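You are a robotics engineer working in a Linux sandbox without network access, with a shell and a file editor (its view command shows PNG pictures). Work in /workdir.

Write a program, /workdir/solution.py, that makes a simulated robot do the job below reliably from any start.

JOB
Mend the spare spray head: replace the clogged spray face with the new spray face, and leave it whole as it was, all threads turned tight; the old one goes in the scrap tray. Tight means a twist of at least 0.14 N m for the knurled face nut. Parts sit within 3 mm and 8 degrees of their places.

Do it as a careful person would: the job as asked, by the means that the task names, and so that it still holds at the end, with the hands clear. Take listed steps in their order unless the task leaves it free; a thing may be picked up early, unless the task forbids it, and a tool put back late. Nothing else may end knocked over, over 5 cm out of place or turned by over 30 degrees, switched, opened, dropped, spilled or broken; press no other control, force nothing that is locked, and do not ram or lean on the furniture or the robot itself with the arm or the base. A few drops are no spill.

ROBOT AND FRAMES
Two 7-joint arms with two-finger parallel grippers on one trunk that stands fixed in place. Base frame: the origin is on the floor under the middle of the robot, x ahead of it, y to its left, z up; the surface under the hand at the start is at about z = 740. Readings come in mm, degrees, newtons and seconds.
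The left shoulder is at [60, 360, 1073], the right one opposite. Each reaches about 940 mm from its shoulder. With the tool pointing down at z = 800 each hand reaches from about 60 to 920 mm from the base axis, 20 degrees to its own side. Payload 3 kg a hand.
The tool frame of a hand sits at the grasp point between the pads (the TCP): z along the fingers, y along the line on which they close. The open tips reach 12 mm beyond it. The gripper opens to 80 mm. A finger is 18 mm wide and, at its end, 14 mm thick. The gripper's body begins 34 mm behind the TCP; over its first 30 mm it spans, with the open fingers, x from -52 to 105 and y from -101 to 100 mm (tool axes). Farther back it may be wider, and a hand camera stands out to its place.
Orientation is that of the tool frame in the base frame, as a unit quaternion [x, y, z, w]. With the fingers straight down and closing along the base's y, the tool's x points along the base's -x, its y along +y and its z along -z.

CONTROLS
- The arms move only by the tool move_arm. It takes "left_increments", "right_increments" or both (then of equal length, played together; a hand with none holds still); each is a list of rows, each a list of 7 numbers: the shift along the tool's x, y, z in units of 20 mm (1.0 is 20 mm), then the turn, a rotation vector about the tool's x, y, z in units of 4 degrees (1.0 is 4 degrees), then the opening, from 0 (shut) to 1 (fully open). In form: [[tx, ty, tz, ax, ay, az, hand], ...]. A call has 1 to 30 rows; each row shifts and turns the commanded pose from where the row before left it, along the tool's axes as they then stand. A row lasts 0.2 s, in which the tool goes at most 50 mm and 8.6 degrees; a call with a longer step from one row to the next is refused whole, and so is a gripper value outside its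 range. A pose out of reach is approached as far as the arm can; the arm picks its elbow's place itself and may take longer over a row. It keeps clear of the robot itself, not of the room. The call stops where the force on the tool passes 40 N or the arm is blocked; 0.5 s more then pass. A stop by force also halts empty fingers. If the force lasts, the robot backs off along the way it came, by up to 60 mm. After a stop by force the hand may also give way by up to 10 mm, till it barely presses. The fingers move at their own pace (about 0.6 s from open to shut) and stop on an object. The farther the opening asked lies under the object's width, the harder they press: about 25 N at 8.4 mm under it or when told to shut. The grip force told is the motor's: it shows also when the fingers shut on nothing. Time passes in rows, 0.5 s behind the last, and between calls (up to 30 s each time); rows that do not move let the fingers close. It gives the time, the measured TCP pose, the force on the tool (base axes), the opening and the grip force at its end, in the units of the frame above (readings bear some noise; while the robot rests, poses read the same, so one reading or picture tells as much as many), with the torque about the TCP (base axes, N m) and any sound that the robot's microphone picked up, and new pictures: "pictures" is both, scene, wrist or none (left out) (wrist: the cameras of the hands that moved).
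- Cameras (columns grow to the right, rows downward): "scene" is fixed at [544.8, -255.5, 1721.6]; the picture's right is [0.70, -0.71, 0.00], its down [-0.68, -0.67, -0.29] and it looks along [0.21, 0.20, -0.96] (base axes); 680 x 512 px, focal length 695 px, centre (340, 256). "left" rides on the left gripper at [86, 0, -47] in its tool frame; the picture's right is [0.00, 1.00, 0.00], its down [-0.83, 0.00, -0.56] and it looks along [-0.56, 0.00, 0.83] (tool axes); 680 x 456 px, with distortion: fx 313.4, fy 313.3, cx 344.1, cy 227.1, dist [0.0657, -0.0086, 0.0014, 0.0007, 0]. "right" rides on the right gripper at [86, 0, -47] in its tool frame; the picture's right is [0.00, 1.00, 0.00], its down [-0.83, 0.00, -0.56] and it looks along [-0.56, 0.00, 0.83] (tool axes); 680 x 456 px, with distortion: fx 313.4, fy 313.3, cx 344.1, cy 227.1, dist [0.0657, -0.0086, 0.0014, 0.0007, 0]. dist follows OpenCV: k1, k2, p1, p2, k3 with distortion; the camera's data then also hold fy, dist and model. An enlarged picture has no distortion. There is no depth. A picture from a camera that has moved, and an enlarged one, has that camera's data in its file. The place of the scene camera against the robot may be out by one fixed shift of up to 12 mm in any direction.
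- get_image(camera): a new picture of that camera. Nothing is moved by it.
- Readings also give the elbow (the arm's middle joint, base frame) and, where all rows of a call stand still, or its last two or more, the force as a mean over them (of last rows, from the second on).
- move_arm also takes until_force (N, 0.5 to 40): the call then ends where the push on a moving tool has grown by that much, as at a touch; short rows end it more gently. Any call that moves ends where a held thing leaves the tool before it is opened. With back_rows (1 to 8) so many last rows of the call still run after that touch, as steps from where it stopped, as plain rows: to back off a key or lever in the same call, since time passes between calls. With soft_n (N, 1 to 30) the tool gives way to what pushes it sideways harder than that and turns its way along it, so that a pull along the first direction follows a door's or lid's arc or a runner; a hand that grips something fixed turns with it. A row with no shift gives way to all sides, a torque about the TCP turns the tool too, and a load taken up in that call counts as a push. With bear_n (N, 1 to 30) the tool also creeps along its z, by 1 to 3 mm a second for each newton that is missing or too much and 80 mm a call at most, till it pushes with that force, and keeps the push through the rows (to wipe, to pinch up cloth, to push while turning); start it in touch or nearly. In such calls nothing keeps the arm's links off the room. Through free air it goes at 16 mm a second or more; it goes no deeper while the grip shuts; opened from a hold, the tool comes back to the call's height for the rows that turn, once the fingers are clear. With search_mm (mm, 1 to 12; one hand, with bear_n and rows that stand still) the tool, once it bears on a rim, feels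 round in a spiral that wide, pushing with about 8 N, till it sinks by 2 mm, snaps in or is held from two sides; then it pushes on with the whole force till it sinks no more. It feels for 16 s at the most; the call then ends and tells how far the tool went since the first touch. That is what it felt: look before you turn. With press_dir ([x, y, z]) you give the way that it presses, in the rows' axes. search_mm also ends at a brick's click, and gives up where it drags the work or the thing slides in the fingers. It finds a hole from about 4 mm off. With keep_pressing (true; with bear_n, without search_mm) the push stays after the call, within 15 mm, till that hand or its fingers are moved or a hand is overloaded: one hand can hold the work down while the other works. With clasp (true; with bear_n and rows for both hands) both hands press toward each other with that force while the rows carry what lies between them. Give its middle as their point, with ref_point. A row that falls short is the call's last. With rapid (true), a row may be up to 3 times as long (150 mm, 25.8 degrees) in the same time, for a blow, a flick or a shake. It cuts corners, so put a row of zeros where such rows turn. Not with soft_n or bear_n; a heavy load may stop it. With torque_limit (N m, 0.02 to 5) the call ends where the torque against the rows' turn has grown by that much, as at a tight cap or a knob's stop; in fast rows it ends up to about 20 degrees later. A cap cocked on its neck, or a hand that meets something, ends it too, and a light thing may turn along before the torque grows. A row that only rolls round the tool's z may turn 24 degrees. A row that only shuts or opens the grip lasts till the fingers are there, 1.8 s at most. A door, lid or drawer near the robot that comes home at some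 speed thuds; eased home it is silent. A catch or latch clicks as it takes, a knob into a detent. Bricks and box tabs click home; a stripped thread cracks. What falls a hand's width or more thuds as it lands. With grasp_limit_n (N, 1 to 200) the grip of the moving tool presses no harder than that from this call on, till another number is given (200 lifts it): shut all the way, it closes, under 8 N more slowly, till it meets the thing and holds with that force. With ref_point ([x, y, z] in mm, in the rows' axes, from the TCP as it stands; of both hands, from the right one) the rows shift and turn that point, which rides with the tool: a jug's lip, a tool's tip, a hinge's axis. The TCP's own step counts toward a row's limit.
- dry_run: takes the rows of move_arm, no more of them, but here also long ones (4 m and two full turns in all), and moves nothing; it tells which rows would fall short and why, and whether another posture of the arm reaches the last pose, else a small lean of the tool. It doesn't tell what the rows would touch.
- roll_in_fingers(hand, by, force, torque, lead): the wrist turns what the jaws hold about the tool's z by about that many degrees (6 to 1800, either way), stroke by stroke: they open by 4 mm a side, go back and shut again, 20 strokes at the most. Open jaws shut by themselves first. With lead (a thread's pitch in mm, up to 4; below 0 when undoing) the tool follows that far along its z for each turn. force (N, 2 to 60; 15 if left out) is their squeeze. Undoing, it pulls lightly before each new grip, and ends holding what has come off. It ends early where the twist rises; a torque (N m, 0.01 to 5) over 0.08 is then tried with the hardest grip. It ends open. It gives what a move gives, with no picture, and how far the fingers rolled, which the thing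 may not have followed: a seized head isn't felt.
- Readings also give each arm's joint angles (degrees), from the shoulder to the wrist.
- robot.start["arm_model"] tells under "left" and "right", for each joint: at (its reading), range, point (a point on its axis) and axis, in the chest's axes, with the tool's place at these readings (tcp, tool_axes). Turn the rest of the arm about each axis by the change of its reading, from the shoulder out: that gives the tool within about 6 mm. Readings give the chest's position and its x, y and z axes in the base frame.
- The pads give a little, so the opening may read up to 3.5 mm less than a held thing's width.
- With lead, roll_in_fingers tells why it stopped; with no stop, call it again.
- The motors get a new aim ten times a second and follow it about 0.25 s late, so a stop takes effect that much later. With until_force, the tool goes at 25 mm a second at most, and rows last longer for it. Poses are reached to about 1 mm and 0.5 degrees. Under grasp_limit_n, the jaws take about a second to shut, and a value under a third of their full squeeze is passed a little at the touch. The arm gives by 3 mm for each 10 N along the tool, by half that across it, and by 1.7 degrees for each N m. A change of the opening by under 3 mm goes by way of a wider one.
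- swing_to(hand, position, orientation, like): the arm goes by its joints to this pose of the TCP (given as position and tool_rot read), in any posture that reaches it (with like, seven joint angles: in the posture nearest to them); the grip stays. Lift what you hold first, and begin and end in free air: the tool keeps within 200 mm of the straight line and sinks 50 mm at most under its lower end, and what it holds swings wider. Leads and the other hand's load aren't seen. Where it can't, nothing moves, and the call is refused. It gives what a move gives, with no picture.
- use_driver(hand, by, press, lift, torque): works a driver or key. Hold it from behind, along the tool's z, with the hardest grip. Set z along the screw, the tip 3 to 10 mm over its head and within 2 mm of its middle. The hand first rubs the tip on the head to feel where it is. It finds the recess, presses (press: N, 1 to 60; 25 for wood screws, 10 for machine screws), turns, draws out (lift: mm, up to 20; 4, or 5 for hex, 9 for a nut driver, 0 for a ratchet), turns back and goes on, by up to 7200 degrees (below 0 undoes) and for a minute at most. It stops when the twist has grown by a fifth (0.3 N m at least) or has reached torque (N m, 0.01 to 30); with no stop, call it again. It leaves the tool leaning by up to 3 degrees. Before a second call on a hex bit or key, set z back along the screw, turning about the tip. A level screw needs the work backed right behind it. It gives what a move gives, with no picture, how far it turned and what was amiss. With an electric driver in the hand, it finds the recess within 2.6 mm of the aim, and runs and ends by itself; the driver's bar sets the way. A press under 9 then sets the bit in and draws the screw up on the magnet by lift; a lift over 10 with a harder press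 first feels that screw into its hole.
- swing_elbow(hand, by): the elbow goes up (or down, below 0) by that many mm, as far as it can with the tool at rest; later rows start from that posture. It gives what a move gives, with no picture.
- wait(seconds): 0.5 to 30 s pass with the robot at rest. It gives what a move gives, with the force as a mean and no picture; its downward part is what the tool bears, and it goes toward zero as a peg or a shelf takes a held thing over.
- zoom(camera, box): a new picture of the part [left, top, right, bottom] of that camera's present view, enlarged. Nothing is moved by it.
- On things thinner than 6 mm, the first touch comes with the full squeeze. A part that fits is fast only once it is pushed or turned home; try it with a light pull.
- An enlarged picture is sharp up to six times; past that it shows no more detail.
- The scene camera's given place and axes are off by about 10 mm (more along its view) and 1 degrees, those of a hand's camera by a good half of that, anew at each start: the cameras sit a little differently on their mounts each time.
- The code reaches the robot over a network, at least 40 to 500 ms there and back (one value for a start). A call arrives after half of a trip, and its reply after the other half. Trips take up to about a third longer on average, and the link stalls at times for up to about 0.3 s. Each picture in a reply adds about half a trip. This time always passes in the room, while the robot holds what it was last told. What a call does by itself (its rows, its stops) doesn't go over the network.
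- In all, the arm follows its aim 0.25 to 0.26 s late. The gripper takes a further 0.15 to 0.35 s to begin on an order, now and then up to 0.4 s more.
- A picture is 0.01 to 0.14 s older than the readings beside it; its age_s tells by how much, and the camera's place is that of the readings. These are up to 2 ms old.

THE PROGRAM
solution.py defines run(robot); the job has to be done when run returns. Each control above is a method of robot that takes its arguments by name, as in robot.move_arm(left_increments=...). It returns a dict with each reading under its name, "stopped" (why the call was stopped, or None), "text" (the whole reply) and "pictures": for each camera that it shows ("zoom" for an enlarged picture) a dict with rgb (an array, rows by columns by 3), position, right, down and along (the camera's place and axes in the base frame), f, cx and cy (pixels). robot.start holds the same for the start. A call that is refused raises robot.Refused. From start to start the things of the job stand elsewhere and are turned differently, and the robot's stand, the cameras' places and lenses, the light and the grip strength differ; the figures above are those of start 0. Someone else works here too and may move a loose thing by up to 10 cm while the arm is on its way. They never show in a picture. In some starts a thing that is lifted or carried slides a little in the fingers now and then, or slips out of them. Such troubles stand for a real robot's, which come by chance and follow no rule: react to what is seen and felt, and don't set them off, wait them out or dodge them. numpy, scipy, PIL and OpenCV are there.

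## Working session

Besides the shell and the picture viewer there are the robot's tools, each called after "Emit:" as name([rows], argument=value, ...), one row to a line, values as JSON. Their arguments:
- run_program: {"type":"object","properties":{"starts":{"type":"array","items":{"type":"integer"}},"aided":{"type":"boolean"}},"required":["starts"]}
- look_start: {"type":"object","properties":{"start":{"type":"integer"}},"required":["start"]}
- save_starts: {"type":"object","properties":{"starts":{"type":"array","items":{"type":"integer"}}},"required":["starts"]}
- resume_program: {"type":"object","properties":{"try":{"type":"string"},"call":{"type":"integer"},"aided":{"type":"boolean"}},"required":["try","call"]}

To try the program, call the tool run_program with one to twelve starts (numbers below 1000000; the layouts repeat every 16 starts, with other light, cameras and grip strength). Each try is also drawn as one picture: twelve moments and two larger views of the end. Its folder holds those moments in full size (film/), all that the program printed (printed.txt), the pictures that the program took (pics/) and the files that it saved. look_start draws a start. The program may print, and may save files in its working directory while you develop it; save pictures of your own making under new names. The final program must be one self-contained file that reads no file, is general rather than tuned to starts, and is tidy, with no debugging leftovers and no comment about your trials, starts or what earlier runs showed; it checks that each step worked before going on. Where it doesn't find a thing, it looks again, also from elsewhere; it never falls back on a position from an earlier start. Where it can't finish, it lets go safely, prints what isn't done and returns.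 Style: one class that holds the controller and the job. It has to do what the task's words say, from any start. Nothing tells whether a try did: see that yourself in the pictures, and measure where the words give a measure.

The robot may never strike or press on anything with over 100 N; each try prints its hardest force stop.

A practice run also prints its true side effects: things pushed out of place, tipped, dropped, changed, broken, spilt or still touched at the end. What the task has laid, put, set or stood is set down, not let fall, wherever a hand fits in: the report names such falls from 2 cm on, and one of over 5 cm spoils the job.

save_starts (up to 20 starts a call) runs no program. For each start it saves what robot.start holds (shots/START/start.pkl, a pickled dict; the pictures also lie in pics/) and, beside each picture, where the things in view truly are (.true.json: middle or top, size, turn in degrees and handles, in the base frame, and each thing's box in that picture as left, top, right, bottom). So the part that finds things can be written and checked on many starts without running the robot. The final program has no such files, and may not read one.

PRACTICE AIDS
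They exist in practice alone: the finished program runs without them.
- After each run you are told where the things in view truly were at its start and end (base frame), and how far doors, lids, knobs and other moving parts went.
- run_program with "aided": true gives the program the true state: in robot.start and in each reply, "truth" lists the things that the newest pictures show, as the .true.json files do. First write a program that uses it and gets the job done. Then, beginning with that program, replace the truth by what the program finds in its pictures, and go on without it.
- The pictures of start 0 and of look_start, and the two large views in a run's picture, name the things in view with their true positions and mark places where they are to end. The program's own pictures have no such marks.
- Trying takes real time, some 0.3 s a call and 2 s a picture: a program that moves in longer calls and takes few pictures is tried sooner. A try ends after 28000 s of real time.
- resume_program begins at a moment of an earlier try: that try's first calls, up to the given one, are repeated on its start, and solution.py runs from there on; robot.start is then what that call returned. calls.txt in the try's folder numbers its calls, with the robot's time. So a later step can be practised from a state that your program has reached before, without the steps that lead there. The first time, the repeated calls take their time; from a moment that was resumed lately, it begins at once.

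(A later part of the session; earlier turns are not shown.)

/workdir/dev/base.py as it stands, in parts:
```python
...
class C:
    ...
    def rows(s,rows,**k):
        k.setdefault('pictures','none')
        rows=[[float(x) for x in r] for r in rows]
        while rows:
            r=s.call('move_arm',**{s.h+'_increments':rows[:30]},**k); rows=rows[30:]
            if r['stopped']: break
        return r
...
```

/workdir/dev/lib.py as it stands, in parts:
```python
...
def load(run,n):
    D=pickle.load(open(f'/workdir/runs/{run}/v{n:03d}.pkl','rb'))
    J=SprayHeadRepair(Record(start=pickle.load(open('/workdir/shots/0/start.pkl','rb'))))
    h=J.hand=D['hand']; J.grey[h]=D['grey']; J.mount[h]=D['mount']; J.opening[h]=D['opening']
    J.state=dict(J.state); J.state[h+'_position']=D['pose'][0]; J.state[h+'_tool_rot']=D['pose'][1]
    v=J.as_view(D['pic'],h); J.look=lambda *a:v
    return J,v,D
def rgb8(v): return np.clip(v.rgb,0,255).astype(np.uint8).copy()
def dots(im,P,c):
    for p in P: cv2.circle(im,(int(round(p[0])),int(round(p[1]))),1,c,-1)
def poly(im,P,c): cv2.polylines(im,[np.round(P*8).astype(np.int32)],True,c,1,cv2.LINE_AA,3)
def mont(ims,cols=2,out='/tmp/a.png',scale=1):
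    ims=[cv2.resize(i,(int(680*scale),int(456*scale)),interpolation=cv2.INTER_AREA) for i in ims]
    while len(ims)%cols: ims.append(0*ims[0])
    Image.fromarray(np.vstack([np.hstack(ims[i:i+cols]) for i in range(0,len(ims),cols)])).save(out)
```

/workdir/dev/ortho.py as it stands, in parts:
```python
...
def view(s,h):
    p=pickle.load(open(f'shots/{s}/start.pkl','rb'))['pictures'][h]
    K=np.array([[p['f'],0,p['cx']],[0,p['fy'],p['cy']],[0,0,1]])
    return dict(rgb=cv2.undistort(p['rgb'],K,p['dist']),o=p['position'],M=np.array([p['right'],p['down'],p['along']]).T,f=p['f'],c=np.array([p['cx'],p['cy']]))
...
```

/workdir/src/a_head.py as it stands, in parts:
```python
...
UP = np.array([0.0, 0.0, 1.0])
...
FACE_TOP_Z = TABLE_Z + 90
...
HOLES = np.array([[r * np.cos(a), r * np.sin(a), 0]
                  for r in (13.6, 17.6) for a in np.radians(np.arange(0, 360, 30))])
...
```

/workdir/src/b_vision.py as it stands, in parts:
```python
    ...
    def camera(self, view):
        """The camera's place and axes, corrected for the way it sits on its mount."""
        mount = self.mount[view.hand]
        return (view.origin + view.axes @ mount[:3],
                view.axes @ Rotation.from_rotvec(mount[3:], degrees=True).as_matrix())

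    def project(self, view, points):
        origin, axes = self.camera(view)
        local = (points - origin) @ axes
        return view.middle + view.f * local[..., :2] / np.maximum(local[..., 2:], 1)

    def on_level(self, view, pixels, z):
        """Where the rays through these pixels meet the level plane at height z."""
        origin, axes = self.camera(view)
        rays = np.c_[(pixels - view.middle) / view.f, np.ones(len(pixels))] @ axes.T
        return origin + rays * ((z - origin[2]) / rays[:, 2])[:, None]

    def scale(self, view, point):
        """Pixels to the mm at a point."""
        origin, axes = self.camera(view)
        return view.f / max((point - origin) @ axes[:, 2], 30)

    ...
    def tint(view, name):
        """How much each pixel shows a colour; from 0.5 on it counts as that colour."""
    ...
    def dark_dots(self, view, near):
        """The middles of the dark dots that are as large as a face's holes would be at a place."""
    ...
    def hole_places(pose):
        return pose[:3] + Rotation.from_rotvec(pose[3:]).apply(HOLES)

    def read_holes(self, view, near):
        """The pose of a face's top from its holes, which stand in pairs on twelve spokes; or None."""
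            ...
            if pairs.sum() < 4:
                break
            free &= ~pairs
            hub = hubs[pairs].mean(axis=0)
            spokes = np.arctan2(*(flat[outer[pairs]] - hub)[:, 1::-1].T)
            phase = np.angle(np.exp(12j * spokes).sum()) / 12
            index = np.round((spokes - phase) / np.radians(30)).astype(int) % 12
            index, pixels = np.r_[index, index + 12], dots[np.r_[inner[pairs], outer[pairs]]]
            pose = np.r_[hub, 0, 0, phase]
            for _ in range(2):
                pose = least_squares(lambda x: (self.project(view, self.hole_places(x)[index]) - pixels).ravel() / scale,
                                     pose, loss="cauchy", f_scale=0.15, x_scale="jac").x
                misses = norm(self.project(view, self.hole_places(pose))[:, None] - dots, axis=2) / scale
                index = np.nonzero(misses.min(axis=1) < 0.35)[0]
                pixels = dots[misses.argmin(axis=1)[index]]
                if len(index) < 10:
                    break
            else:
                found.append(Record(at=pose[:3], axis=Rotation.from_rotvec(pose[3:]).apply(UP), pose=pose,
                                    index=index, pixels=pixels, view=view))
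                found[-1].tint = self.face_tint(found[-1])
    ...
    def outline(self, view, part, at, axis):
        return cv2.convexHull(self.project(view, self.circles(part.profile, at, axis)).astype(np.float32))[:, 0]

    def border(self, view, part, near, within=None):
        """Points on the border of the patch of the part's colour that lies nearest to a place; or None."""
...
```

View /workdir/runs/010_start1/film.png

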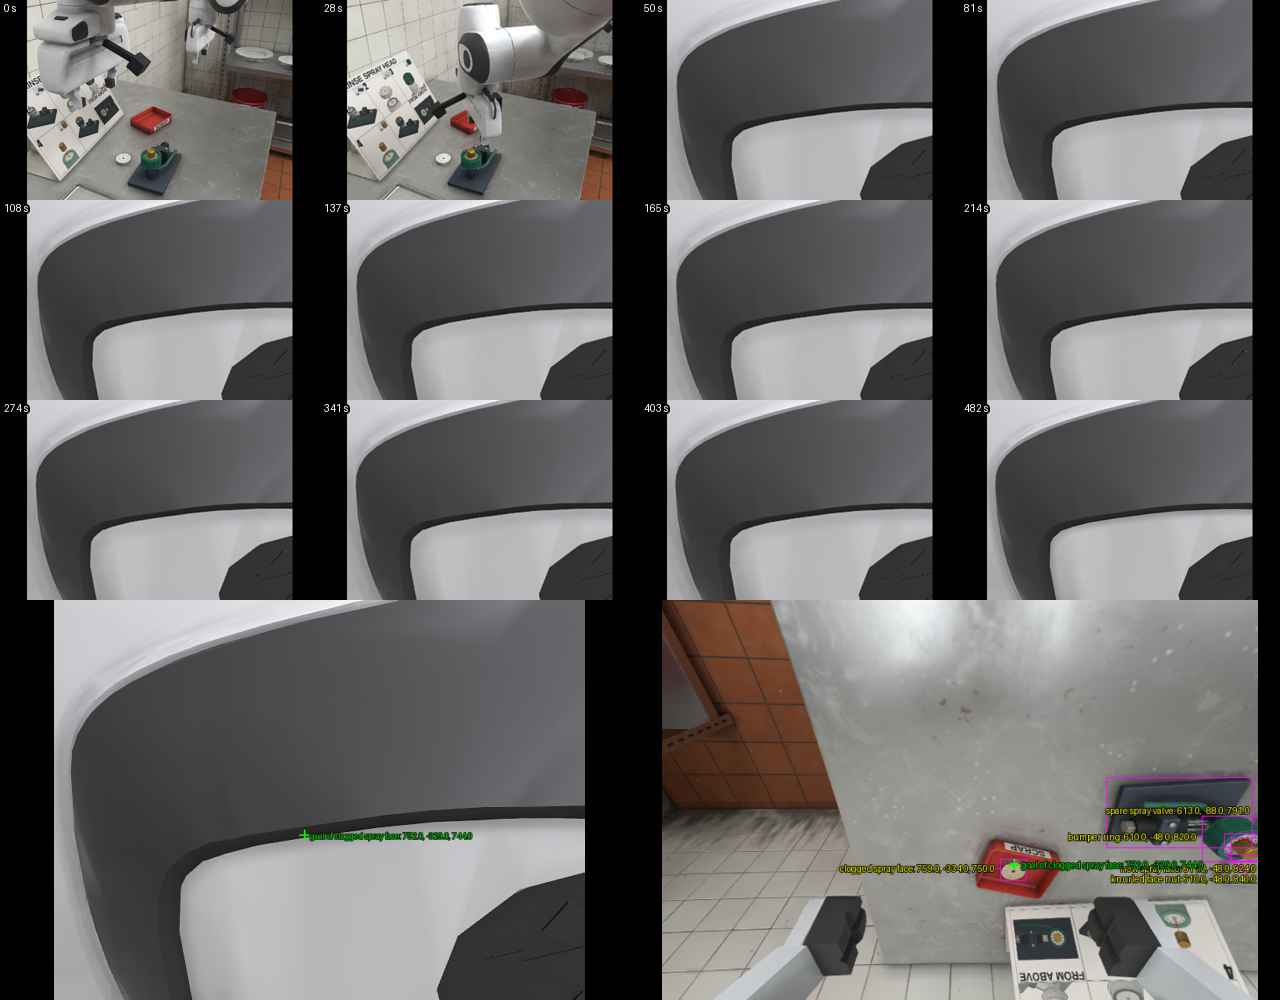

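```bash
cd /workdir && cat > /tmp/t.py <<'E'
exec(open('/workdir/dev/lib.py').read())
ims=[]
for n in (4,5,6,7,8):
    J,v,D=load('010_start0',n)
    near=np.array([680.6,-60.3,830])
    d=J.dark_dots(v,near); f=J.read_holes(v,near)
    print(n,len(d),f and (f.at,len(f.index)),D['grey'],J.scale(v,near))
    im=rgb8(v); dots(im,d,(255,0,0)); ims.append(im)
mont(ims,3,scale=0.8)
E
python3 /tmp/t.py; sed -n 255,312p runs/010_start1/printed.txt | cut -c1-230
```

```text
4 28 (array([680.56, -60.29, 827.11]), 17) [153. 147. 132.] 5.065058231591651
5 21 None [183. 158. 136.] 5.437417495216993
6 25 (array([680.79, -61.59, 846.84]), 17) [183. 158. 136.] 5.434957447879389
7 23 (array([687.47, -61.36, 845.87]), 16) [183. 158. 136.] 5.46852925640251
8 23 None [183. 158. 136.] 5.4625570104686565
    . t264 n1 r 519.7,-260.3,755.8 e-0.2,-0.0,60 F-0.2,-0.0,0.2 Tz-0.03 o59.4 g24.7 j8,140,-36  spare spr[613, -89, 791]y-86t0
   < close_on None offset [0.4, -0.0, 1.8][-0.0, -0.0, -1.0] at [519.9, -260.9, 754.0] true bumper ri[519, -261, 754]y-86t0 cpu0.0
   . t265 n2 r 519.6,-260.3,785.5 e-0.4,-0.0,60 F0.8,0.1,-1.5 Tz0.01 o59.4 g25.1 j10,142,-37  spare spr[613, -89, 791]y-86t0 bumper ri[519, -261, 784]y-86t0
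 > lower_onto_head bumper ring 0 0 -10
  . t269 n17 r 612.5,-48.4,918.2 e-0.1,-0.2,30 F0.1,-0.5,-0.8 Tz0.04 o59.4 g25.2 j13,108,5  spare spr[613, -89, 791]y-86t0 bumper ri[612, -48, 917]y-116t0
  > measure_head
   view 23
  < measure_head None [612.3, -49.2, 830.0][-4.9, 0.06, -0.32, 0.03, 0.18, -0.33] true spare spr[613, -89, 791]y-86t0 new spray[611, -49, 824]y170t0 bumper ri[612, -48, 917]y-116t0 knurled f[503, 81, 750]y150t0 clogged s[759, -334
  > measure_load
   view 24
   > fit_outline bumper ring [[{hand=right},arr]] [612.1, -48.6, 916.4] R[-180.0, 0.0, -150.0] [3,0.30,3,0.50]
   < fit_outline {at=[613.8, -47.8, 913.7] axis=[0.12, 0.07, 0.99] fit=0.49}  cpu0.3
Trying again: the bumper ring lies askew in the fingers.
> recover bumper ring
 > park
  > set_down {hand=right position=[520.4, -259.8, 755.8] room=20}
   . t274 n16 r 517.9,-260.5,798.1 e-0.1,0.3,29 F-0.4,-0.4,-0.6 Tz0.05 o59.4 g24.8 j7,142,-11  spare spr[613, -89, 791]y-86t0 bumper ri[518, -261, 797]y-116t0
   . t276 n7 r 521.1,-259.7,769.1 e0.0,-0.4,30 F-1.4,-0.1,-0.6 Tz-0.01 o59.4 g24.6 j6,141,-11  spare spr[613, -89, 791]y-86t0 bumper ri[521, -260, 768]y-116t0
   . t278 n11 r 520.4,-260.4,755.8 e-0.5,-0.1,30 F0.5,-0.5,1.0 Tz0.01 o59.4 g24.9 j4,140,-10 stopped in row 9 (right hand): the force on the tool changed by as much as was asked; the commanded pose now lies on the row's line, as f
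   . t280 n1 r 520.4,-260.4,755.7 e-0.5,-0.1,30 F0.2,0.1,-0.0 Tz0.01 o74.1 g0.0 j4,140,-10  spare spr[613, -89, 791]y-86t0
   . t281 n3 r 520.4,-260.2,805.5 e-0.5,-0.2,30 F-0.1,0.3,0.5 Tz0.01 o74.1 g0.1 j7,142,-12  spare spr[613, -89, 791]y-86t0
  < set_down True  cpu0.1
 > locate bumper ring
  > hover [520.1, -260.6, 754.0] 130
   . t282 n3 r 519.6,-260.6,884.3 e0.1,0.3,30 F0.1,0.2,-0.3 Tz-0.02 o80.2 g0.2 j10,143,-16  spare spr[613, -89, 791]y-86t0
  > read_part bumper ring [520.1, -260.6, 754.0]
   view 25
   > fit_outline bumper ring [[{hand=right},arr]] [519.9, -261.7, 754.0] R[-180.0, 0.0, 180.0] [20,20,0.05,0.20]
   < fit_outline {at=[520.9, -261.2, 754.0] axis=[0.0, 0.0, 1.0] fit=0.95}  cpu0.3
  < read_part True [520.9, -261.2, 754.0][0.0, 0.0, 1.0] true bumper ri[520, -260, 754]y-116t0 cpu0.3
> fit_ring bumper ring
 > fetch bumper ring
  > pick_up bumper ring right
   > plan_grasp bumper ring right
   < plan_grasp {hand=right position=[520.9, -261.2, 755.5] room=20}  cpu0.2
   . t285 n5 r 522.5,-260.4,815.5 e0.0,0.0,61 F-0.3,-0.3,-0.5 Tz0.0 o80.2 g0.0 j11,142,-42  spare spr[613, -89, 791]y-86t0
   > read_part bumper ring [520.9, -261.2, 754.0]
    view 26
    > fit_outline bumper ring [[{hand=right},arr]] [520.0, -261.9, 754.0] R[-180.0, 0.0, 180.0] [20,20,0.05,0.20]
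    < fit_outline {at=[521.1, -261.2, 754.0] axis=[0.0, 0.0, 1.0] fit=0.78}  cpu0.2
   < read_part True [521.1, -261.2, 754.0][0.0, 0.0, 1.0] true bumper ri[520, -260, 754]y-116t0 cpu0.2
   . t286 n3 r 520.4,-261.7,787.9 e0.1,0.1,60 F0.1,-0.4,0.0 Tz-0.01 o80.2 g0.1 j9,142,-40  spare spr[613, -89, 791]y-86t0
   . t288 n7 r 521.2,-260.7,756.5 e0.1,0.1,60 F-0.1,0.6,-0.3 Tz0.02 o80.2 g0.0 j7,140,-38  spare spr[613, -89, 791]y-86t0
   . t289 n1 r 520.9,-260.9,755.7 e-0.2,-0.3,60 F0.6,0.1,-0.2 Tz-0.01 o80.2 g0.0 j7,140,-39  spare spr[613, -89, 791]y-86t0
   > close_on bumper ring
    . t291 n1 r 521.1,-261.2,755.6 e-0.2,-0.3,60 F0.0,0.1,0.0 Tz-0.01 o59.1 g25.5 j7,140,-39  spare spr[613, -89, 791]y-86t0
   < close_on None offset [-0.0, 0.0, 1.6][-0.01, -0.0, -1.0] at [521.1, -261.2, 754.0] true bumper ri[521, -261, 754]y-116t0 cpu0.0
   . t292 n2 r 521.0,-261.3,785.7 e-0.2,-0.3,60 F0.1,0.0,-0.8 Tz0.0 o59.1 g24.7 j9,142,-40  spare spr[613, -89, 791]y-86t0 bumper ri[521, -261, 784]y-116t0
 > lower_onto_head bumper ring 0 0 -10
  . t294 n17 r 547.1,-199.2,840.0 e0.0,0.1,52 F-0.4,0.2,0.4 Tz0.02 o0.0 g18.9 j11,135,-28 stopped in row 7 (right hand): the held thing left the tool; the commanded pose is now the measured one spare spr[613, -89, 791]y-86t0
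Trying again: the bumper ring has left the fingers.
> recover bumper ring
 > locate bumper ring
  > hover [547.1, -199.2, 754.0] 130
   . t296 n2 r 547.8,-199.4,883.9 e-0.3,-0.3,52 F0.4,-0.2,0.7 Tz-0.03 o80.0 g0.0 j13,135,-30  spare spr[613, -89, 791]y-86t0
  > read_part bumper ring [547.1, -199.2, 754.0]
   view 27
   > fit_outline bumper ring [[{hand=right},arr]] [535.6, -233.7, 754.0] R[-180.0, 0.0, 180.0] [20,20,0.05,0.20]
```

View /tmp/a.png

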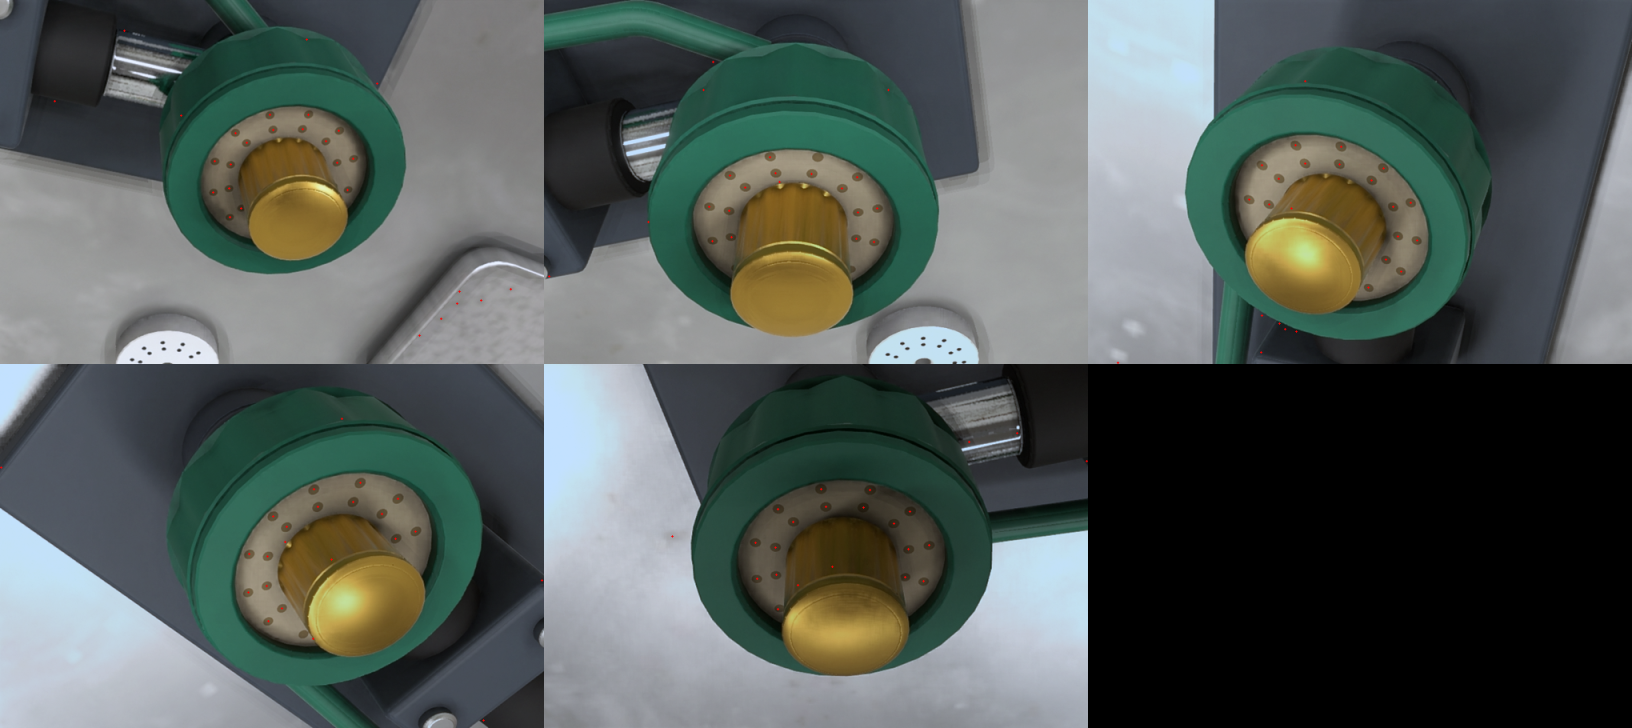

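```bash
cd /workdir && python3 - <<'E'
import re
p='/workdir/src/b_vision.py'; s=open(p).read()
s=s.replace('''            for _ in range(2):
                pose = least_squares(lambda x: (self.project(view, self.hole_places(x)[index]) - pixels).ravel() / scale,
                                     pose, loss="cauchy", f_scale=0.15, x_scale="jac").x
''','''            for blur in (1.0, 0.15):
                pose = least_squares(lambda x: (self.project(view, self.hole_places(x)[index]) - pixels).ravel() / scale,
                                     pose, loss="cauchy", f_scale=blur, x_scale="jac").x
''')
open(p,'w').write(s)
E
python3 /tmp/t.py
cat > /tmp/t2.py <<'E'
exec(open('/workdir/dev/lib.py').read())
ims=[]
for run,n,at in (('010_start5',54,[675.3, 55.3, 916.3]),('010_start1',24,[612.1, -48.6, 916.4]),('010_start1',26,[521.1, -261.2, 754.0])):
    J,v,D=load(run,n); at=np.array(at)
    b=J.border(v,J.ring,at,within=10)
    im=rgb8(v); dots(im,b,(255,0,0)); poly(im,J.outline(v,J.ring,at,UP),(255,255,0)); ims.append(im)
    ims.append((np.dstack([J.tint(v,'green')]*3)*255).astype(np.uint8))
mont(ims,2,scale=0.9)
E
python3 /tmp/t2.py
```

```text
4 28 (array([680.56, -60.29, 827.11]), 17) [153. 147. 132.] 5.065058231591651
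5 21 (array([678.72, -64.86, 846.9 ]), 15) [183. 158. 136.] 5.437417495216993
6 25 (array([680.79, -61.59, 846.84]), 17) [183. 158. 136.] 5.434957447879389
7 23 (array([687.47, -61.36, 845.87]), 16) [183. 158. 136.] 5.46852925640251
8 23 None [183. 158. 136.] 5.4625570104686565
```

View /tmp/a.png

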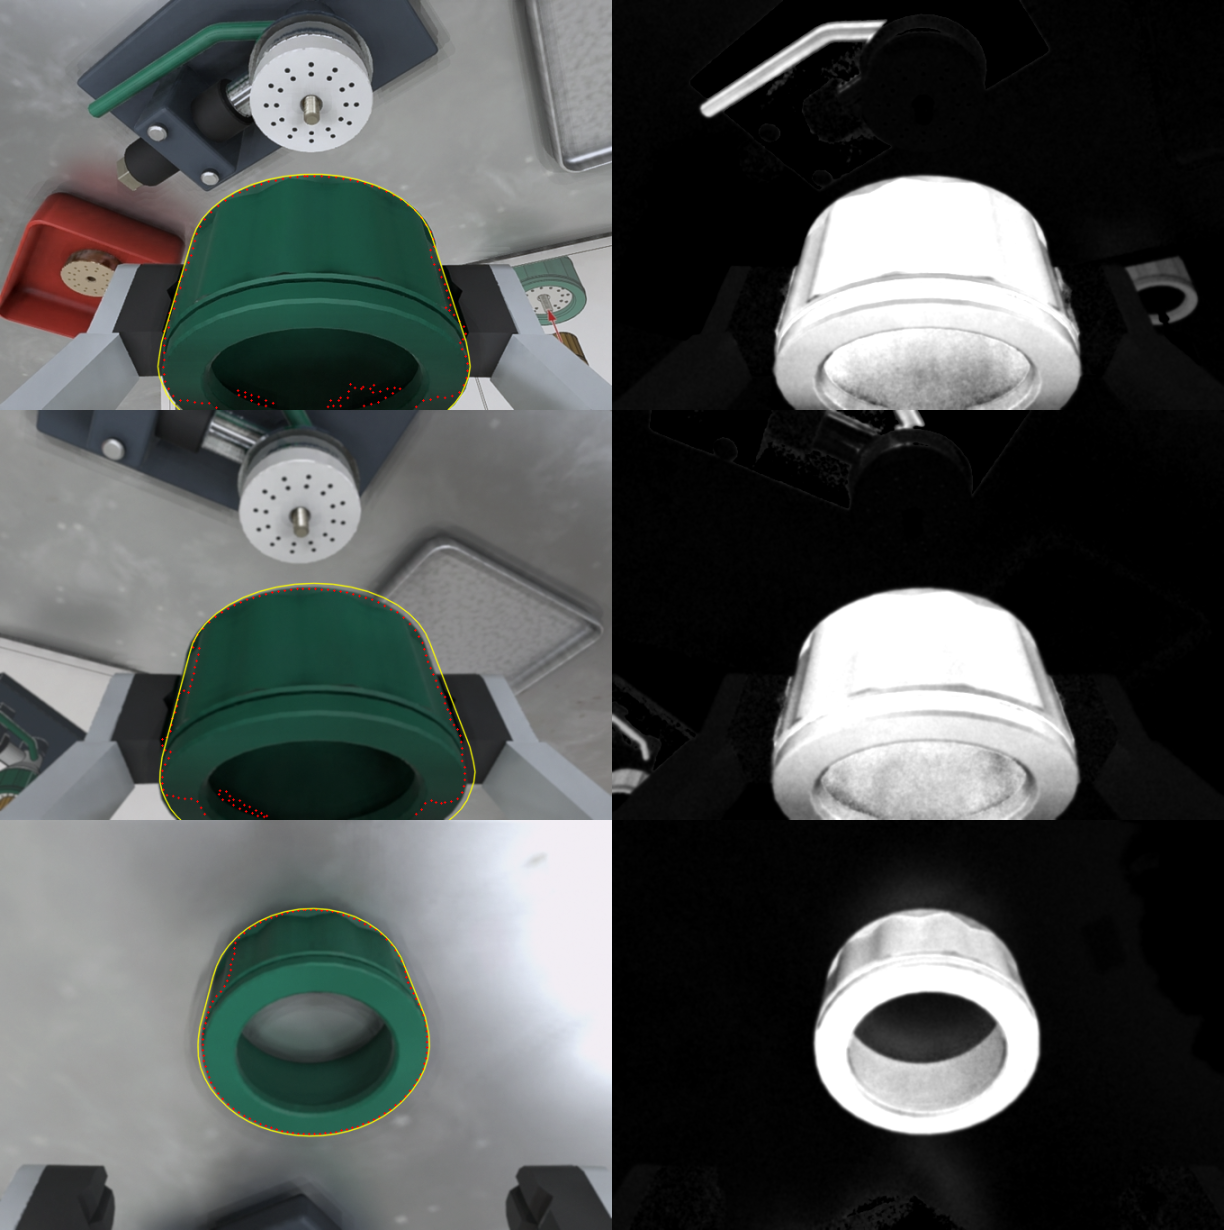

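```bash
cd /workdir && cat > /tmp/t3.py <<'E'
exec(open('/workdir/dev/lib.py').read())
J,v,D=load('010_start0',8); near=np.array([680.6,-60.3,830])
dots_=J.dark_dots(v,near); flat=J.on_level(v,dots_,830)
gaps = norm(flat[:, None] - flat, axis=2)
print(np.sort(gaps,axis=1)[:,1:3].round(1).tolist())
inner, outer = np.nonzero((gaps > 2.3) & (gaps < 5.6))
hubs = flat[inner] - 3.4 * (flat[outer] - flat[inner])
print(hubs[:,:2].round(1).tolist())
E
python3 /tmp/t3.py; grep -n "calibrate\|< measure_head" runs/010_start1/printed.txt runs/010_start12/printed.txt runs/010_start5/printed.txt | cut -c1-260 | head -50
```

```text
[[9.8, 16.8], [9.8, 20.0], [16.8, 25.6], [4.7, 10.4], [4.7, 10.4], [4.7, 8.2], [4.7, 8.2], [4.7, 10.5], [4.7, 10.5], [4.7, 8.2], [4.7, 8.2], [18.8, 22.2], [4.7, 10.4], [4.7, 10.4], [4.7, 8.2], [4.7, 8.1], [9.9, 13.5], [4.7, 5.9], [4.6, 8.1], [4.7, 9.9], [4.6, 10.4], [5.9, 9.1], [9.1, 10.7]]
[[711.3, -59.7], [709.2, -78.6], [674.9, -65.7], [675.2, -65.7], [703.4, -42.3], [698.5, -94.0], [674.9, -65.9], [675.1, -65.5], [687.8, -31.5], [681.5, -101.9], [675.1, -65.8], [675.1, -65.5], [675.2, -66.0], [675.6, -66.0], [669.0, -29.6], [662.3, -99.7]]
runs/010_start1/printed.txt:16: > calibrate
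runs/010_start1/printed.txt:29: < calibrate None [610.2, -48.7, 830.0][-2.97, 6.26, 6.87, 0.47, 0.14, -0.19] true spare spr[613, -89, 791]y-86t0 new spray[731, -86, 746]y-29t0 bumper ri[610, -49, 820]y-86t0 knurled f[610, -49, 840]y-86t0 clogged s[610, -49, 82
runs/010_start1/printed.txt:31: > calibrate
runs/010_start1/printed.txt:44: < calibrate None [611.2, -49.2, 830.0][-4.9, 0.06, -0.32, 0.03, 0.18, -0.33] true spare spr[613, -89, 791]y-86t0 new spray[731, -86, 746]y-29t0 bumper ri[610, -49, 820]y-86t0 knurled f[610, -49, 840]y-86t0 clogged s[610, -49, 82
runs/010_start1/printed.txt:58:  < measure_head None [611.9, -49.7, 830.0][-4.9, 0.06, -0.32, 0.03, 0.18, -0.33] true spare spr[613, -89, 791]y-86t0 new spray[731, -86, 746]y-29t0 bumper ri[610, -49, 820]y-86t0 knurled f[610, -49, 840]y-86t0 clogged s[610, -49
runs/010_start1/printed.txt:155: < measure_head None [612.0, -48.7, 830.0][-4.9, 0.06, -0.32, 0.03, 0.18, -0.33] true spare spr[613, -88, 791]y-86t0 new spray[731, -86, 746]y-29t0 bumper ri[611, -49, 820]y-86t0 knurled f[503, 81, 750]y150t0 clogged s[611, -48,
runs/010_start1/printed.txt:179:  < measure_head None [612.1, -48.8, 830.0][-4.9, 0.06, -0.32, 0.03, 0.18, -0.33] true spare spr[613, -88, 791]y-86t0 new spray[731, -86, 746]y-29t0 bumper ri[519, -260, 754]y-86t0 knurled f[503, 81, 750]y150t0 clogged s[611, -4
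runs/010_start1/printed.txt:224:  < measure_head None [611.6, -49.3, 830.0][-4.9, 0.06, -0.32, 0.03, 0.18, -0.33] true spare spr[613, -89, 791]y-86t0 new spray[612, -48, 883]y171t0 bumper ri[519, -260, 754]y-86t0 knurled f[503, 81, 750]y150t0 clogged s[759, -3
runs/010_start1/printed.txt:239: < measure_head None [612.2, -49.0, 830.0][-4.9, 0.06, -0.32, 0.03, 0.18, -0.33] true spare spr[613, -89, 791]y-86t0 new spray[611, -49, 824]y170t0 bumper ri[519, -260, 754]y-86t0 knurled f[503, 81, 750]y150t0 clogged s[759, -33
runs/010_start1/printed.txt:262:  < measure_head None [612.3, -49.2, 830.0][-4.9, 0.06, -0.32, 0.03, 0.18, -0.33] true spare spr[613, -89, 791]y-86t0 new spray[611, -49, 824]y170t0 bumper ri[612, -48, 917]y-116t0 knurled f[503, 81, 750]y150t0 clogged s[759, -3
runs/010_start1/printed.txt:347:  < measure_head None [612.3, -48.9, 830.0][-4.9, 0.06, -0.32, 0.03, 0.18, -0.33] true spare spr[613, -89, 791]y-86t0 new spray[611, -49, 824]y170t0 bumper ri[611, -50, 916]y-146t0 knurled f[503, 81, 750]y150t0 clogged s[759, -3
runs/010_start1/printed.txt:398:  < measure_head None [611.2, -49.7, 830.0][-4.9, 0.06, -0.32, 0.03, 0.18, -0.33] true spare spr[613, -89, 791]y-86t0 new spray[610, -49, 824]y170t0 bumper ri[611, -49, 820]y-146t0 knurled f[612, -49, 882]y-126t0 clogged s[759, 
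runs/010_start12/printed.txt:16: > calibrate
runs/010_start12/printed.txt:29: < calibrate None [804.6, -51.7, 830.0][-0.64, 3.75, -7.66, 0.04, 0.13, 0.91] true spare spr[797, -91, 791]y-101t0 new spray[671, 155, 746]y144t0 bumper ri[805, -52, 820]y-101t0 knurled f[805, -52, 840]y-101t0 clogged s[805, -52
runs/010_start12/printed.txt:31: > calibrate
runs/010_start12/printed.txt:44: < calibrate None [805.7, -52.0, 830.0][0.46, 5.0, 1.37, 0.34, 0.59, 0.76] true spare spr[797, -91, 791]y-101t0 new spray[671, 155, 746]y144t0 bumper ri[805, -52, 820]y-101t0 knurled f[805, -52, 840]y-101t0 clogged s[805, -52, 8
runs/010_start12/printed.txt:56: < measure_head None [806.4, -51.5, 830.0][0.46, 5.0, 1.37, 0.34, 0.59, 0.76] true spare spr[797, -91, 791]y-101t0 new spray[671, 155, 746]y144t0 bumper ri[805, -52, 820]y-101t0 knurled f[805, -52, 840]y-101t0 clogged s[805, -52
runs/010_start12/printed.txt:68: < measure_head None [787.1, -56.4, 830.0][0.46, 5.0, 1.37, 0.34, 0.59, 0.76] true spare spr[782, -96, 791]y-94t0 new spray[671, 155, 746]y144t0 bumper ri[785, -57, 821]y-100t0 knurled f[786, -57, 840]y-94t0 clogged s[786, -57, 
runs/010_start12/printed.txt:75:  < measure_head None [786.9, -57.0, 830.0][0.46, 5.0, 1.37, 0.34, 0.59, 0.76] true spare spr[782, -96, 791]y-94t0 new spray[671, 155, 746]y144t0 bumper ri[785, -57, 821]y-100t0 knurled f[786, -57, 840]y-94t0 clogged s[786, -57,
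runs/010_start12/printed.txt:174: < measure_head None [787.8, -56.4, 830.0][0.46, 5.0, 1.37, 0.34, 0.59, 0.76] true spare spr[783, -96, 791]y-95t0 new spray[671, 155, 746]y144t0 bumper ri[786, -57, 821]y-100t0 knurled f[622, -22, 750]y124t0 clogged s[786, -57,
runs/010_start12/printed.txt:197:  < measure_head None [787.3, -57.1, 830.0][0.46, 5.0, 1.37, 0.34, 0.59, 0.76] true spare spr[783, -96, 791]y-95t0 new spray[671, 155, 746]y144t0 bumper ri[619, -140, 754]y-100t0 knurled f[622, -22, 750]y124t0 clogged s[786, -5
runs/010_start12/printed.txt:266:  < measure_head None [787.0, -56.3, 830.0][0.46, 5.0, 1.37, 0.34, 0.59, 0.76] true spare spr[783, -96, 791]y-95t0 new spray[788, -58, 883]y76t0 bumper ri[619, -140, 754]y-100t0 knurled f[622, -22, 750]y124t0 clogged s[815, -32
runs/010_start12/printed.txt:287: < measure_head None [787.8, -55.9, 830.0][0.46, 5.0, 1.37, 0.34, 0.59, 0.76] true spare spr[783, -96, 791]y-95t0 new spray[786, -56, 824]y76t0 bumper ri[619, -140, 754]y-100t0 knurled f[622, -22, 750]y124t0 clogged s[815, -328
runs/010_start12/printed.txt:310:  < measure_head None [787.8, -55.9, 830.0][0.46, 5.0, 1.37, 0.34, 0.59, 0.76] true spare spr[783, -96, 791]y-95t0 new spray[786, -56, 824]y76t0 bumper ri[785, -59, 916]y-98t0 knurled f[622, -22, 750]y124t0 clogged s[815, -328,
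runs/010_start12/printed.txt:348:  < measure_head None [785.9, -56.6, 830.0][0.46, 5.0, 1.37, 0.34, 0.59, 0.76] true spare spr[783, -96, 791]y-95t0 new spray[785, -57, 824]y76t0 bumper ri[786, -57, 820]y-98t0 knurled f[789, -56, 880]y-119t0 clogged s[815, -328
runs/010_start5/printed.txt:17: > calibrate
runs/010_start5/printed.txt:30: < calibrate None [674.5, 57.1, 830.0][0.32, -3.18, -5.28, -0.18, -0.78, 0.44] true spare spr[682, 17, 791]y-80t0 new spray[840, -19, 746]y-99t0 bumper ri[675, 56, 820]y-80t0 knurled f[675, 56, 840]y-80t0 clogged s[675, 56, 824]y
runs/010_start5/printed.txt:32: > calibrate
runs/010_start5/printed.txt:45: < calibrate None [674.6, 56.3, 830.0][-0.69, -1.62, -3.01, 0.38, -0.7, 0.16] true spare spr[682, 17, 791]y-80t0 new spray[840, -19, 746]y-99t0 bumper ri[675, 56, 820]y-80t0 knurled f[675, 56, 840]y-80t0 clogged s[675, 56, 824]y-
runs/010_start5/printed.txt:59:  < measure_head None [674.5, 56.2, 830.0][-0.69, -1.62, -3.01, 0.38, -0.7, 0.16] true spare spr[682, 17, 791]y-80t0 new spray[840, -19, 746]y-99t0 bumper ri[675, 56, 820]y-80t0 knurled f[675, 56, 840]y-80t0 clogged s[675, 56, 82
runs/010_start5/printed.txt:155: < measure_head None [674.8, 56.2, 830.0][-0.69, -1.62, -3.01, 0.38, -0.7, 0.16] true spare spr[682, 17, 791]y-80t0 new spray[840, -19, 746]y-99t0 bumper ri[675, 57, 820]y-80t0 knurled f[580, 181, 750]y156t0 clogged s[674, 56, 8
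runs/010_start5/printed.txt:179:  < measure_head None [674.7, 56.4, 830.0][-0.69, -1.62, -3.01, 0.38, -0.7, 0.16] true spare spr[682, 17, 791]y-80t0 new spray[840, -19, 746]y-99t0 bumper ri[519, 40, 754]y-80t0 knurled f[580, 181, 750]y156t0 clogged s[674, 56, 
runs/010_start5/printed.txt:271:  < measure_head None [674.5, 56.6, 830.0][-0.69, -1.62, -3.01, 0.38, -0.7, 0.16] true spare spr[682, 17, 791]y-80t0 new spray[676, 58, 883]y-116t0 bumper ri[519, 40, 754]y-80t0 knurled f[580, 181, 750]y156t0 clogged s[790, -201
runs/010_start5/printed.txt:289: < measure_head None [675.5, 56.0, 830.0][-0.69, -1.62, -3.01, 0.38, -0.7, 0.16] true spare spr[682, 17, 791]y-80t0 new spray[675, 56, 824]y-116t0 bumper ri[519, 40, 754]y-80t0 knurled f[580, 181, 750]y156t0 clogged s[790, -201,
runs/010_start5/printed.txt:312:  < measure_head None [675.7, 56.0, 830.0][-0.69, -1.62, -3.01, 0.38, -0.7, 0.16] true spare spr[682, 17, 791]y-80t0 new spray[675, 56, 824]y-116t0 bumper ri[676, 57, 919]y-67t0 knurled f[580, 181, 750]y156t0 clogged s[790, -201
runs/010_start5/printed.txt:356:  < measure_head None [675.4, 56.1, 830.0][-0.69, -1.62, -3.01, 0.38, -0.7, 0.16] true spare spr[682, 17, 791]y-80t0 new spray[675, 56, 824]y-116t0 bumper ri[675, 57, 916]y-53t0 knurled f[580, 181, 750]y156t0 clogged s[790, -201
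runs/010_start5/printed.txt:401:  < measure_head None [675.6, 55.8, 830.0][-0.69, -1.62, -3.01, 0.38, -0.7, 0.16] true spare spr[682, 17, 791]y-80t0 new spray[675, 56, 824]y-116t0 bumper ri[677, 55, 916]y-40t0 knurled f[580, 181, 750]y156t0 clogged s[790, -201
runs/010_start5/printed.txt:446:  < measure_head None [675.6, 55.7, 830.0][-0.69, -1.62, -3.01, 0.38, -0.7, 0.16] true spare spr[682, 17, 791]y-80t0 new spray[675, 56, 824]y-116t0 bumper ri[676, 54, 916]y-26t1 knurled f[580, 181, 750]y156t0 clogged s[790, -201
runs/010_start5/printed.txt:491:  < measure_head None [675.5, 56.0, 830.0][-0.69, -1.62, -3.01, 0.38, -0.7, 0.16] true spare spr[682, 17, 791]y-80t0 new spray[675, 56, 824]y-116t0 bumper ri[677, 54, 917]y-13t0 knurled f[580, 181, 750]y156t0 clogged s[790, -201
runs/010_start5/printed.txt:537:  < measure_head None [675.6, 55.9, 830.0][-0.69, -1.62, -3.01, 0.38, -0.7, 0.16] true spare spr[682, 17, 791]y-80t0 new spray[675, 56, 824]y-116t0 bumper ri[675, 57, 917]y1t0 knurled f[580, 181, 750]y156t0 clogged s[790, -201, 
runs/010_start5/printed.txt:582:  < measure_head None [675.5, 55.9, 830.0][-0.69, -1.62, -3.01, 0.38, -0.7, 0.16] true spare spr[682, 17, 791]y-80t0 new spray[675, 56, 824]y-116t0 bumper ri[677, 56, 917]y15t0 knurled f[580, 181, 750]y156t0 clogged s[790, -201,
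runs/010_start5/printed.txt:626:  < measure_head None [675.4, 55.9, 830.0][-0.69, -1.62, -3.01, 0.38, -0.7, 0.16] true spare spr[682, 17, 791]y-80t0 new spray[675, 56, 824]y-116t0 bumper ri[676, 55, 916]y29t0 knurled f[580, 181, 750]y156t0 clogged s[790, -201,
```

```bash
cd /workdir && python3 - <<'E'
p='/workdir/src/b_vision.py'; s=open(p).read()
s=s.replace('''            pose = np.r_[hub, 0, 0, phase]
            for blur in (1.0, 0.15):
''','''            origin, size = self.camera(view)[0], np.median(norm(flat[outer[pairs]] - hub, axis=1)) / norm(HOLES[-1])
            pose = np.r_[origin + (hub - origin) / size, 0, 0, phase]
            for blur in (0.4, 0.15):
''')
s=s.replace("(gaps > 2.3) & (gaps < 5.6)","(gaps > 2.3) & (gaps < 5.8)")
open(p,'w').write(s)
E
python3 /tmp/t.py
cat > /tmp/t4.py <<'E'
exec(open('/workdir/dev/lib.py').read())
for run,ns,head in (('010_start1',(5,6,7,8),[610,-49]),('010_start1',(9,10,11,12),[610,-49]),('010_start12',(5,6,7,8),[805,-52]),('010_start12',(9,10,11,12),[805,-52]),('010_start5',(5,6,7,8),[675,56]),('010_start5',(9,10,11,12),[675,56]),('010_start0',(5,6,7,8),[683,-65])):
    faces=[]; H=np.r_[head,830.]
    for n in ns:
        J,v,D=load(run,n); h=D['hand']; J.mount[h]=np.zeros(6); f=J.read_holes(v,H); faces.append(f)
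    print(run,h,[(len(f.index),round(float(f.view.f),1),D['pic'].get('age_s')) for f in faces if f]); faces=[f for f in faces if f]
    def misses(x,full=False):
        J.mount[h], rows = x[:6], []
        for face in faces:
            phase = x[8] + np.pi / 6 * round((face.pose[5] - x[8]) / (np.pi / 6))
            holes = J.hole_places(np.r_[x[6:8], FACE_TOP_Z, 0, 0, phase])[face.index]
            rows.append((J.project(face.view, holes) - face.pixels) / J.scale(face.view, H))
        if full: return rows
        return np.r_[np.concatenate(rows).ravel(), 0.1 * x[:6] / [6, 6, 6, 0.6, 0.6, 0.6]]
    x = least_squares(misses, np.r_[np.zeros(6), H[:2], faces[0].pose[5]], x_scale="jac").x
    print('  ',x,np.std(misses(x)),[r.mean(axis=0).round(2).tolist() for r in misses(x,True)])
E
python3 /tmp/t4.py
```

```text
4 28 (array([680.56, -60.29, 827.11]), 17) [153. 147. 132.] 5.065058231591651
5 21 (array([678.72, -64.86, 846.9 ]), 15) [183. 158. 136.] 5.437417495216993
6 25 (array([680.79, -61.59, 846.84]), 17) [183. 158. 136.] 5.434957447879389
7 23 (array([687.47, -61.36, 845.87]), 16) [183. 158. 136.] 5.46852925640251
8 23 (array([688.06, -65.92, 846.82]), 16) [183. 158. 136.] 5.4625570104686565
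010_start1 left [(16, 793.3, 0.054), (17, 1105.7, 0.054), (17, 1113.9, 0.054), (17, 784.7, 0.054)]
   [ -2.97   6.26   6.87   0.47   0.14  -0.19 610.19 -48.72   0.08] 0.11129987699535288 [[-0.06, 0.01], [0.08, -0.01], [-0.08, -0.02], [0.05, 0.03]]
010_start1 right [(16, 797.5, 0.026), (17, 1113.9, 0.026), (16, 1105.1, 0.026), (15, 788.8, 0.026)]
   [ -4.9    0.06  -0.33   0.03   0.18  -0.33 611.24 -49.16   0.07] 0.10120774958203549 [[-0.03, 0.02], [0.07, -0.01], [-0.07, -0.01], [0.04, 0.02]]
010_start12 left [(13, 797.5, 0.027), (17, 1113.2, 0.027), (17, 1114.5, 0.027), (17, 801.7, 0.027)]
   [ -0.64   3.75  -7.66   0.04   0.13   0.91 804.64 -51.74  -0.2 ] 0.09777559798539105 [[-0.05, 0.02], [0.05, -0.01], [-0.06, -0.01], [0.04, 0.01]]
010_start12 right [(17, 780.3, 0.029), (17, 1114.5, 0.029), (16, 1114.5, 0.029), (14, 797.5, 0.029)]
   [  0.46   5.     1.37   0.34   0.59   0.76 805.66 -52.    -0.2 ] 0.09382467124984732 [[-0.03, 0.03], [0.06, -0.02], [-0.06, -0.02], [0.03, 0.02]]
010_start5 right [(17, 784.3, 0.036), (17, 1105.7, 0.036), (16, 1114.5, 0.036), (16, 784.3, 0.036)]
   [  0.33  -3.2   -5.28  -0.18  -0.78   0.44 674.45  57.07   0.18] 0.09067470324186537 [[-0.03, 0.02], [0.06, -0.01], [-0.06, -0.01], [0.03, 0.02]]
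010_start5 left [(17, 784.3, 0.045), (16, 1121.4, 0.045), (17, 1114.5, 0.045), (16, 789.1, 0.045)]
   [ -0.69  -1.62  -3.01   0.38  -0.7    0.16 674.61  56.29   0.18] 0.057861941455340175 [[-0.02, 0.0], [0.03, -0.01], [-0.03, -0.0], [0.02, 0.01]]
010_start0 left [(15, 802.0, 0.053), (17, 1113.9, 0.053), (16, 1105.7, 0.053), (16, 788.8, 0.053)]
   [ -0.09  -6.38  17.25  -0.38   0.01   0.62 683.34 -65.42   0.16] 0.06499079238904762 [[-0.02, 0.01], [0.04, -0.01], [-0.04, -0.01], [0.02, 0.01]]
```

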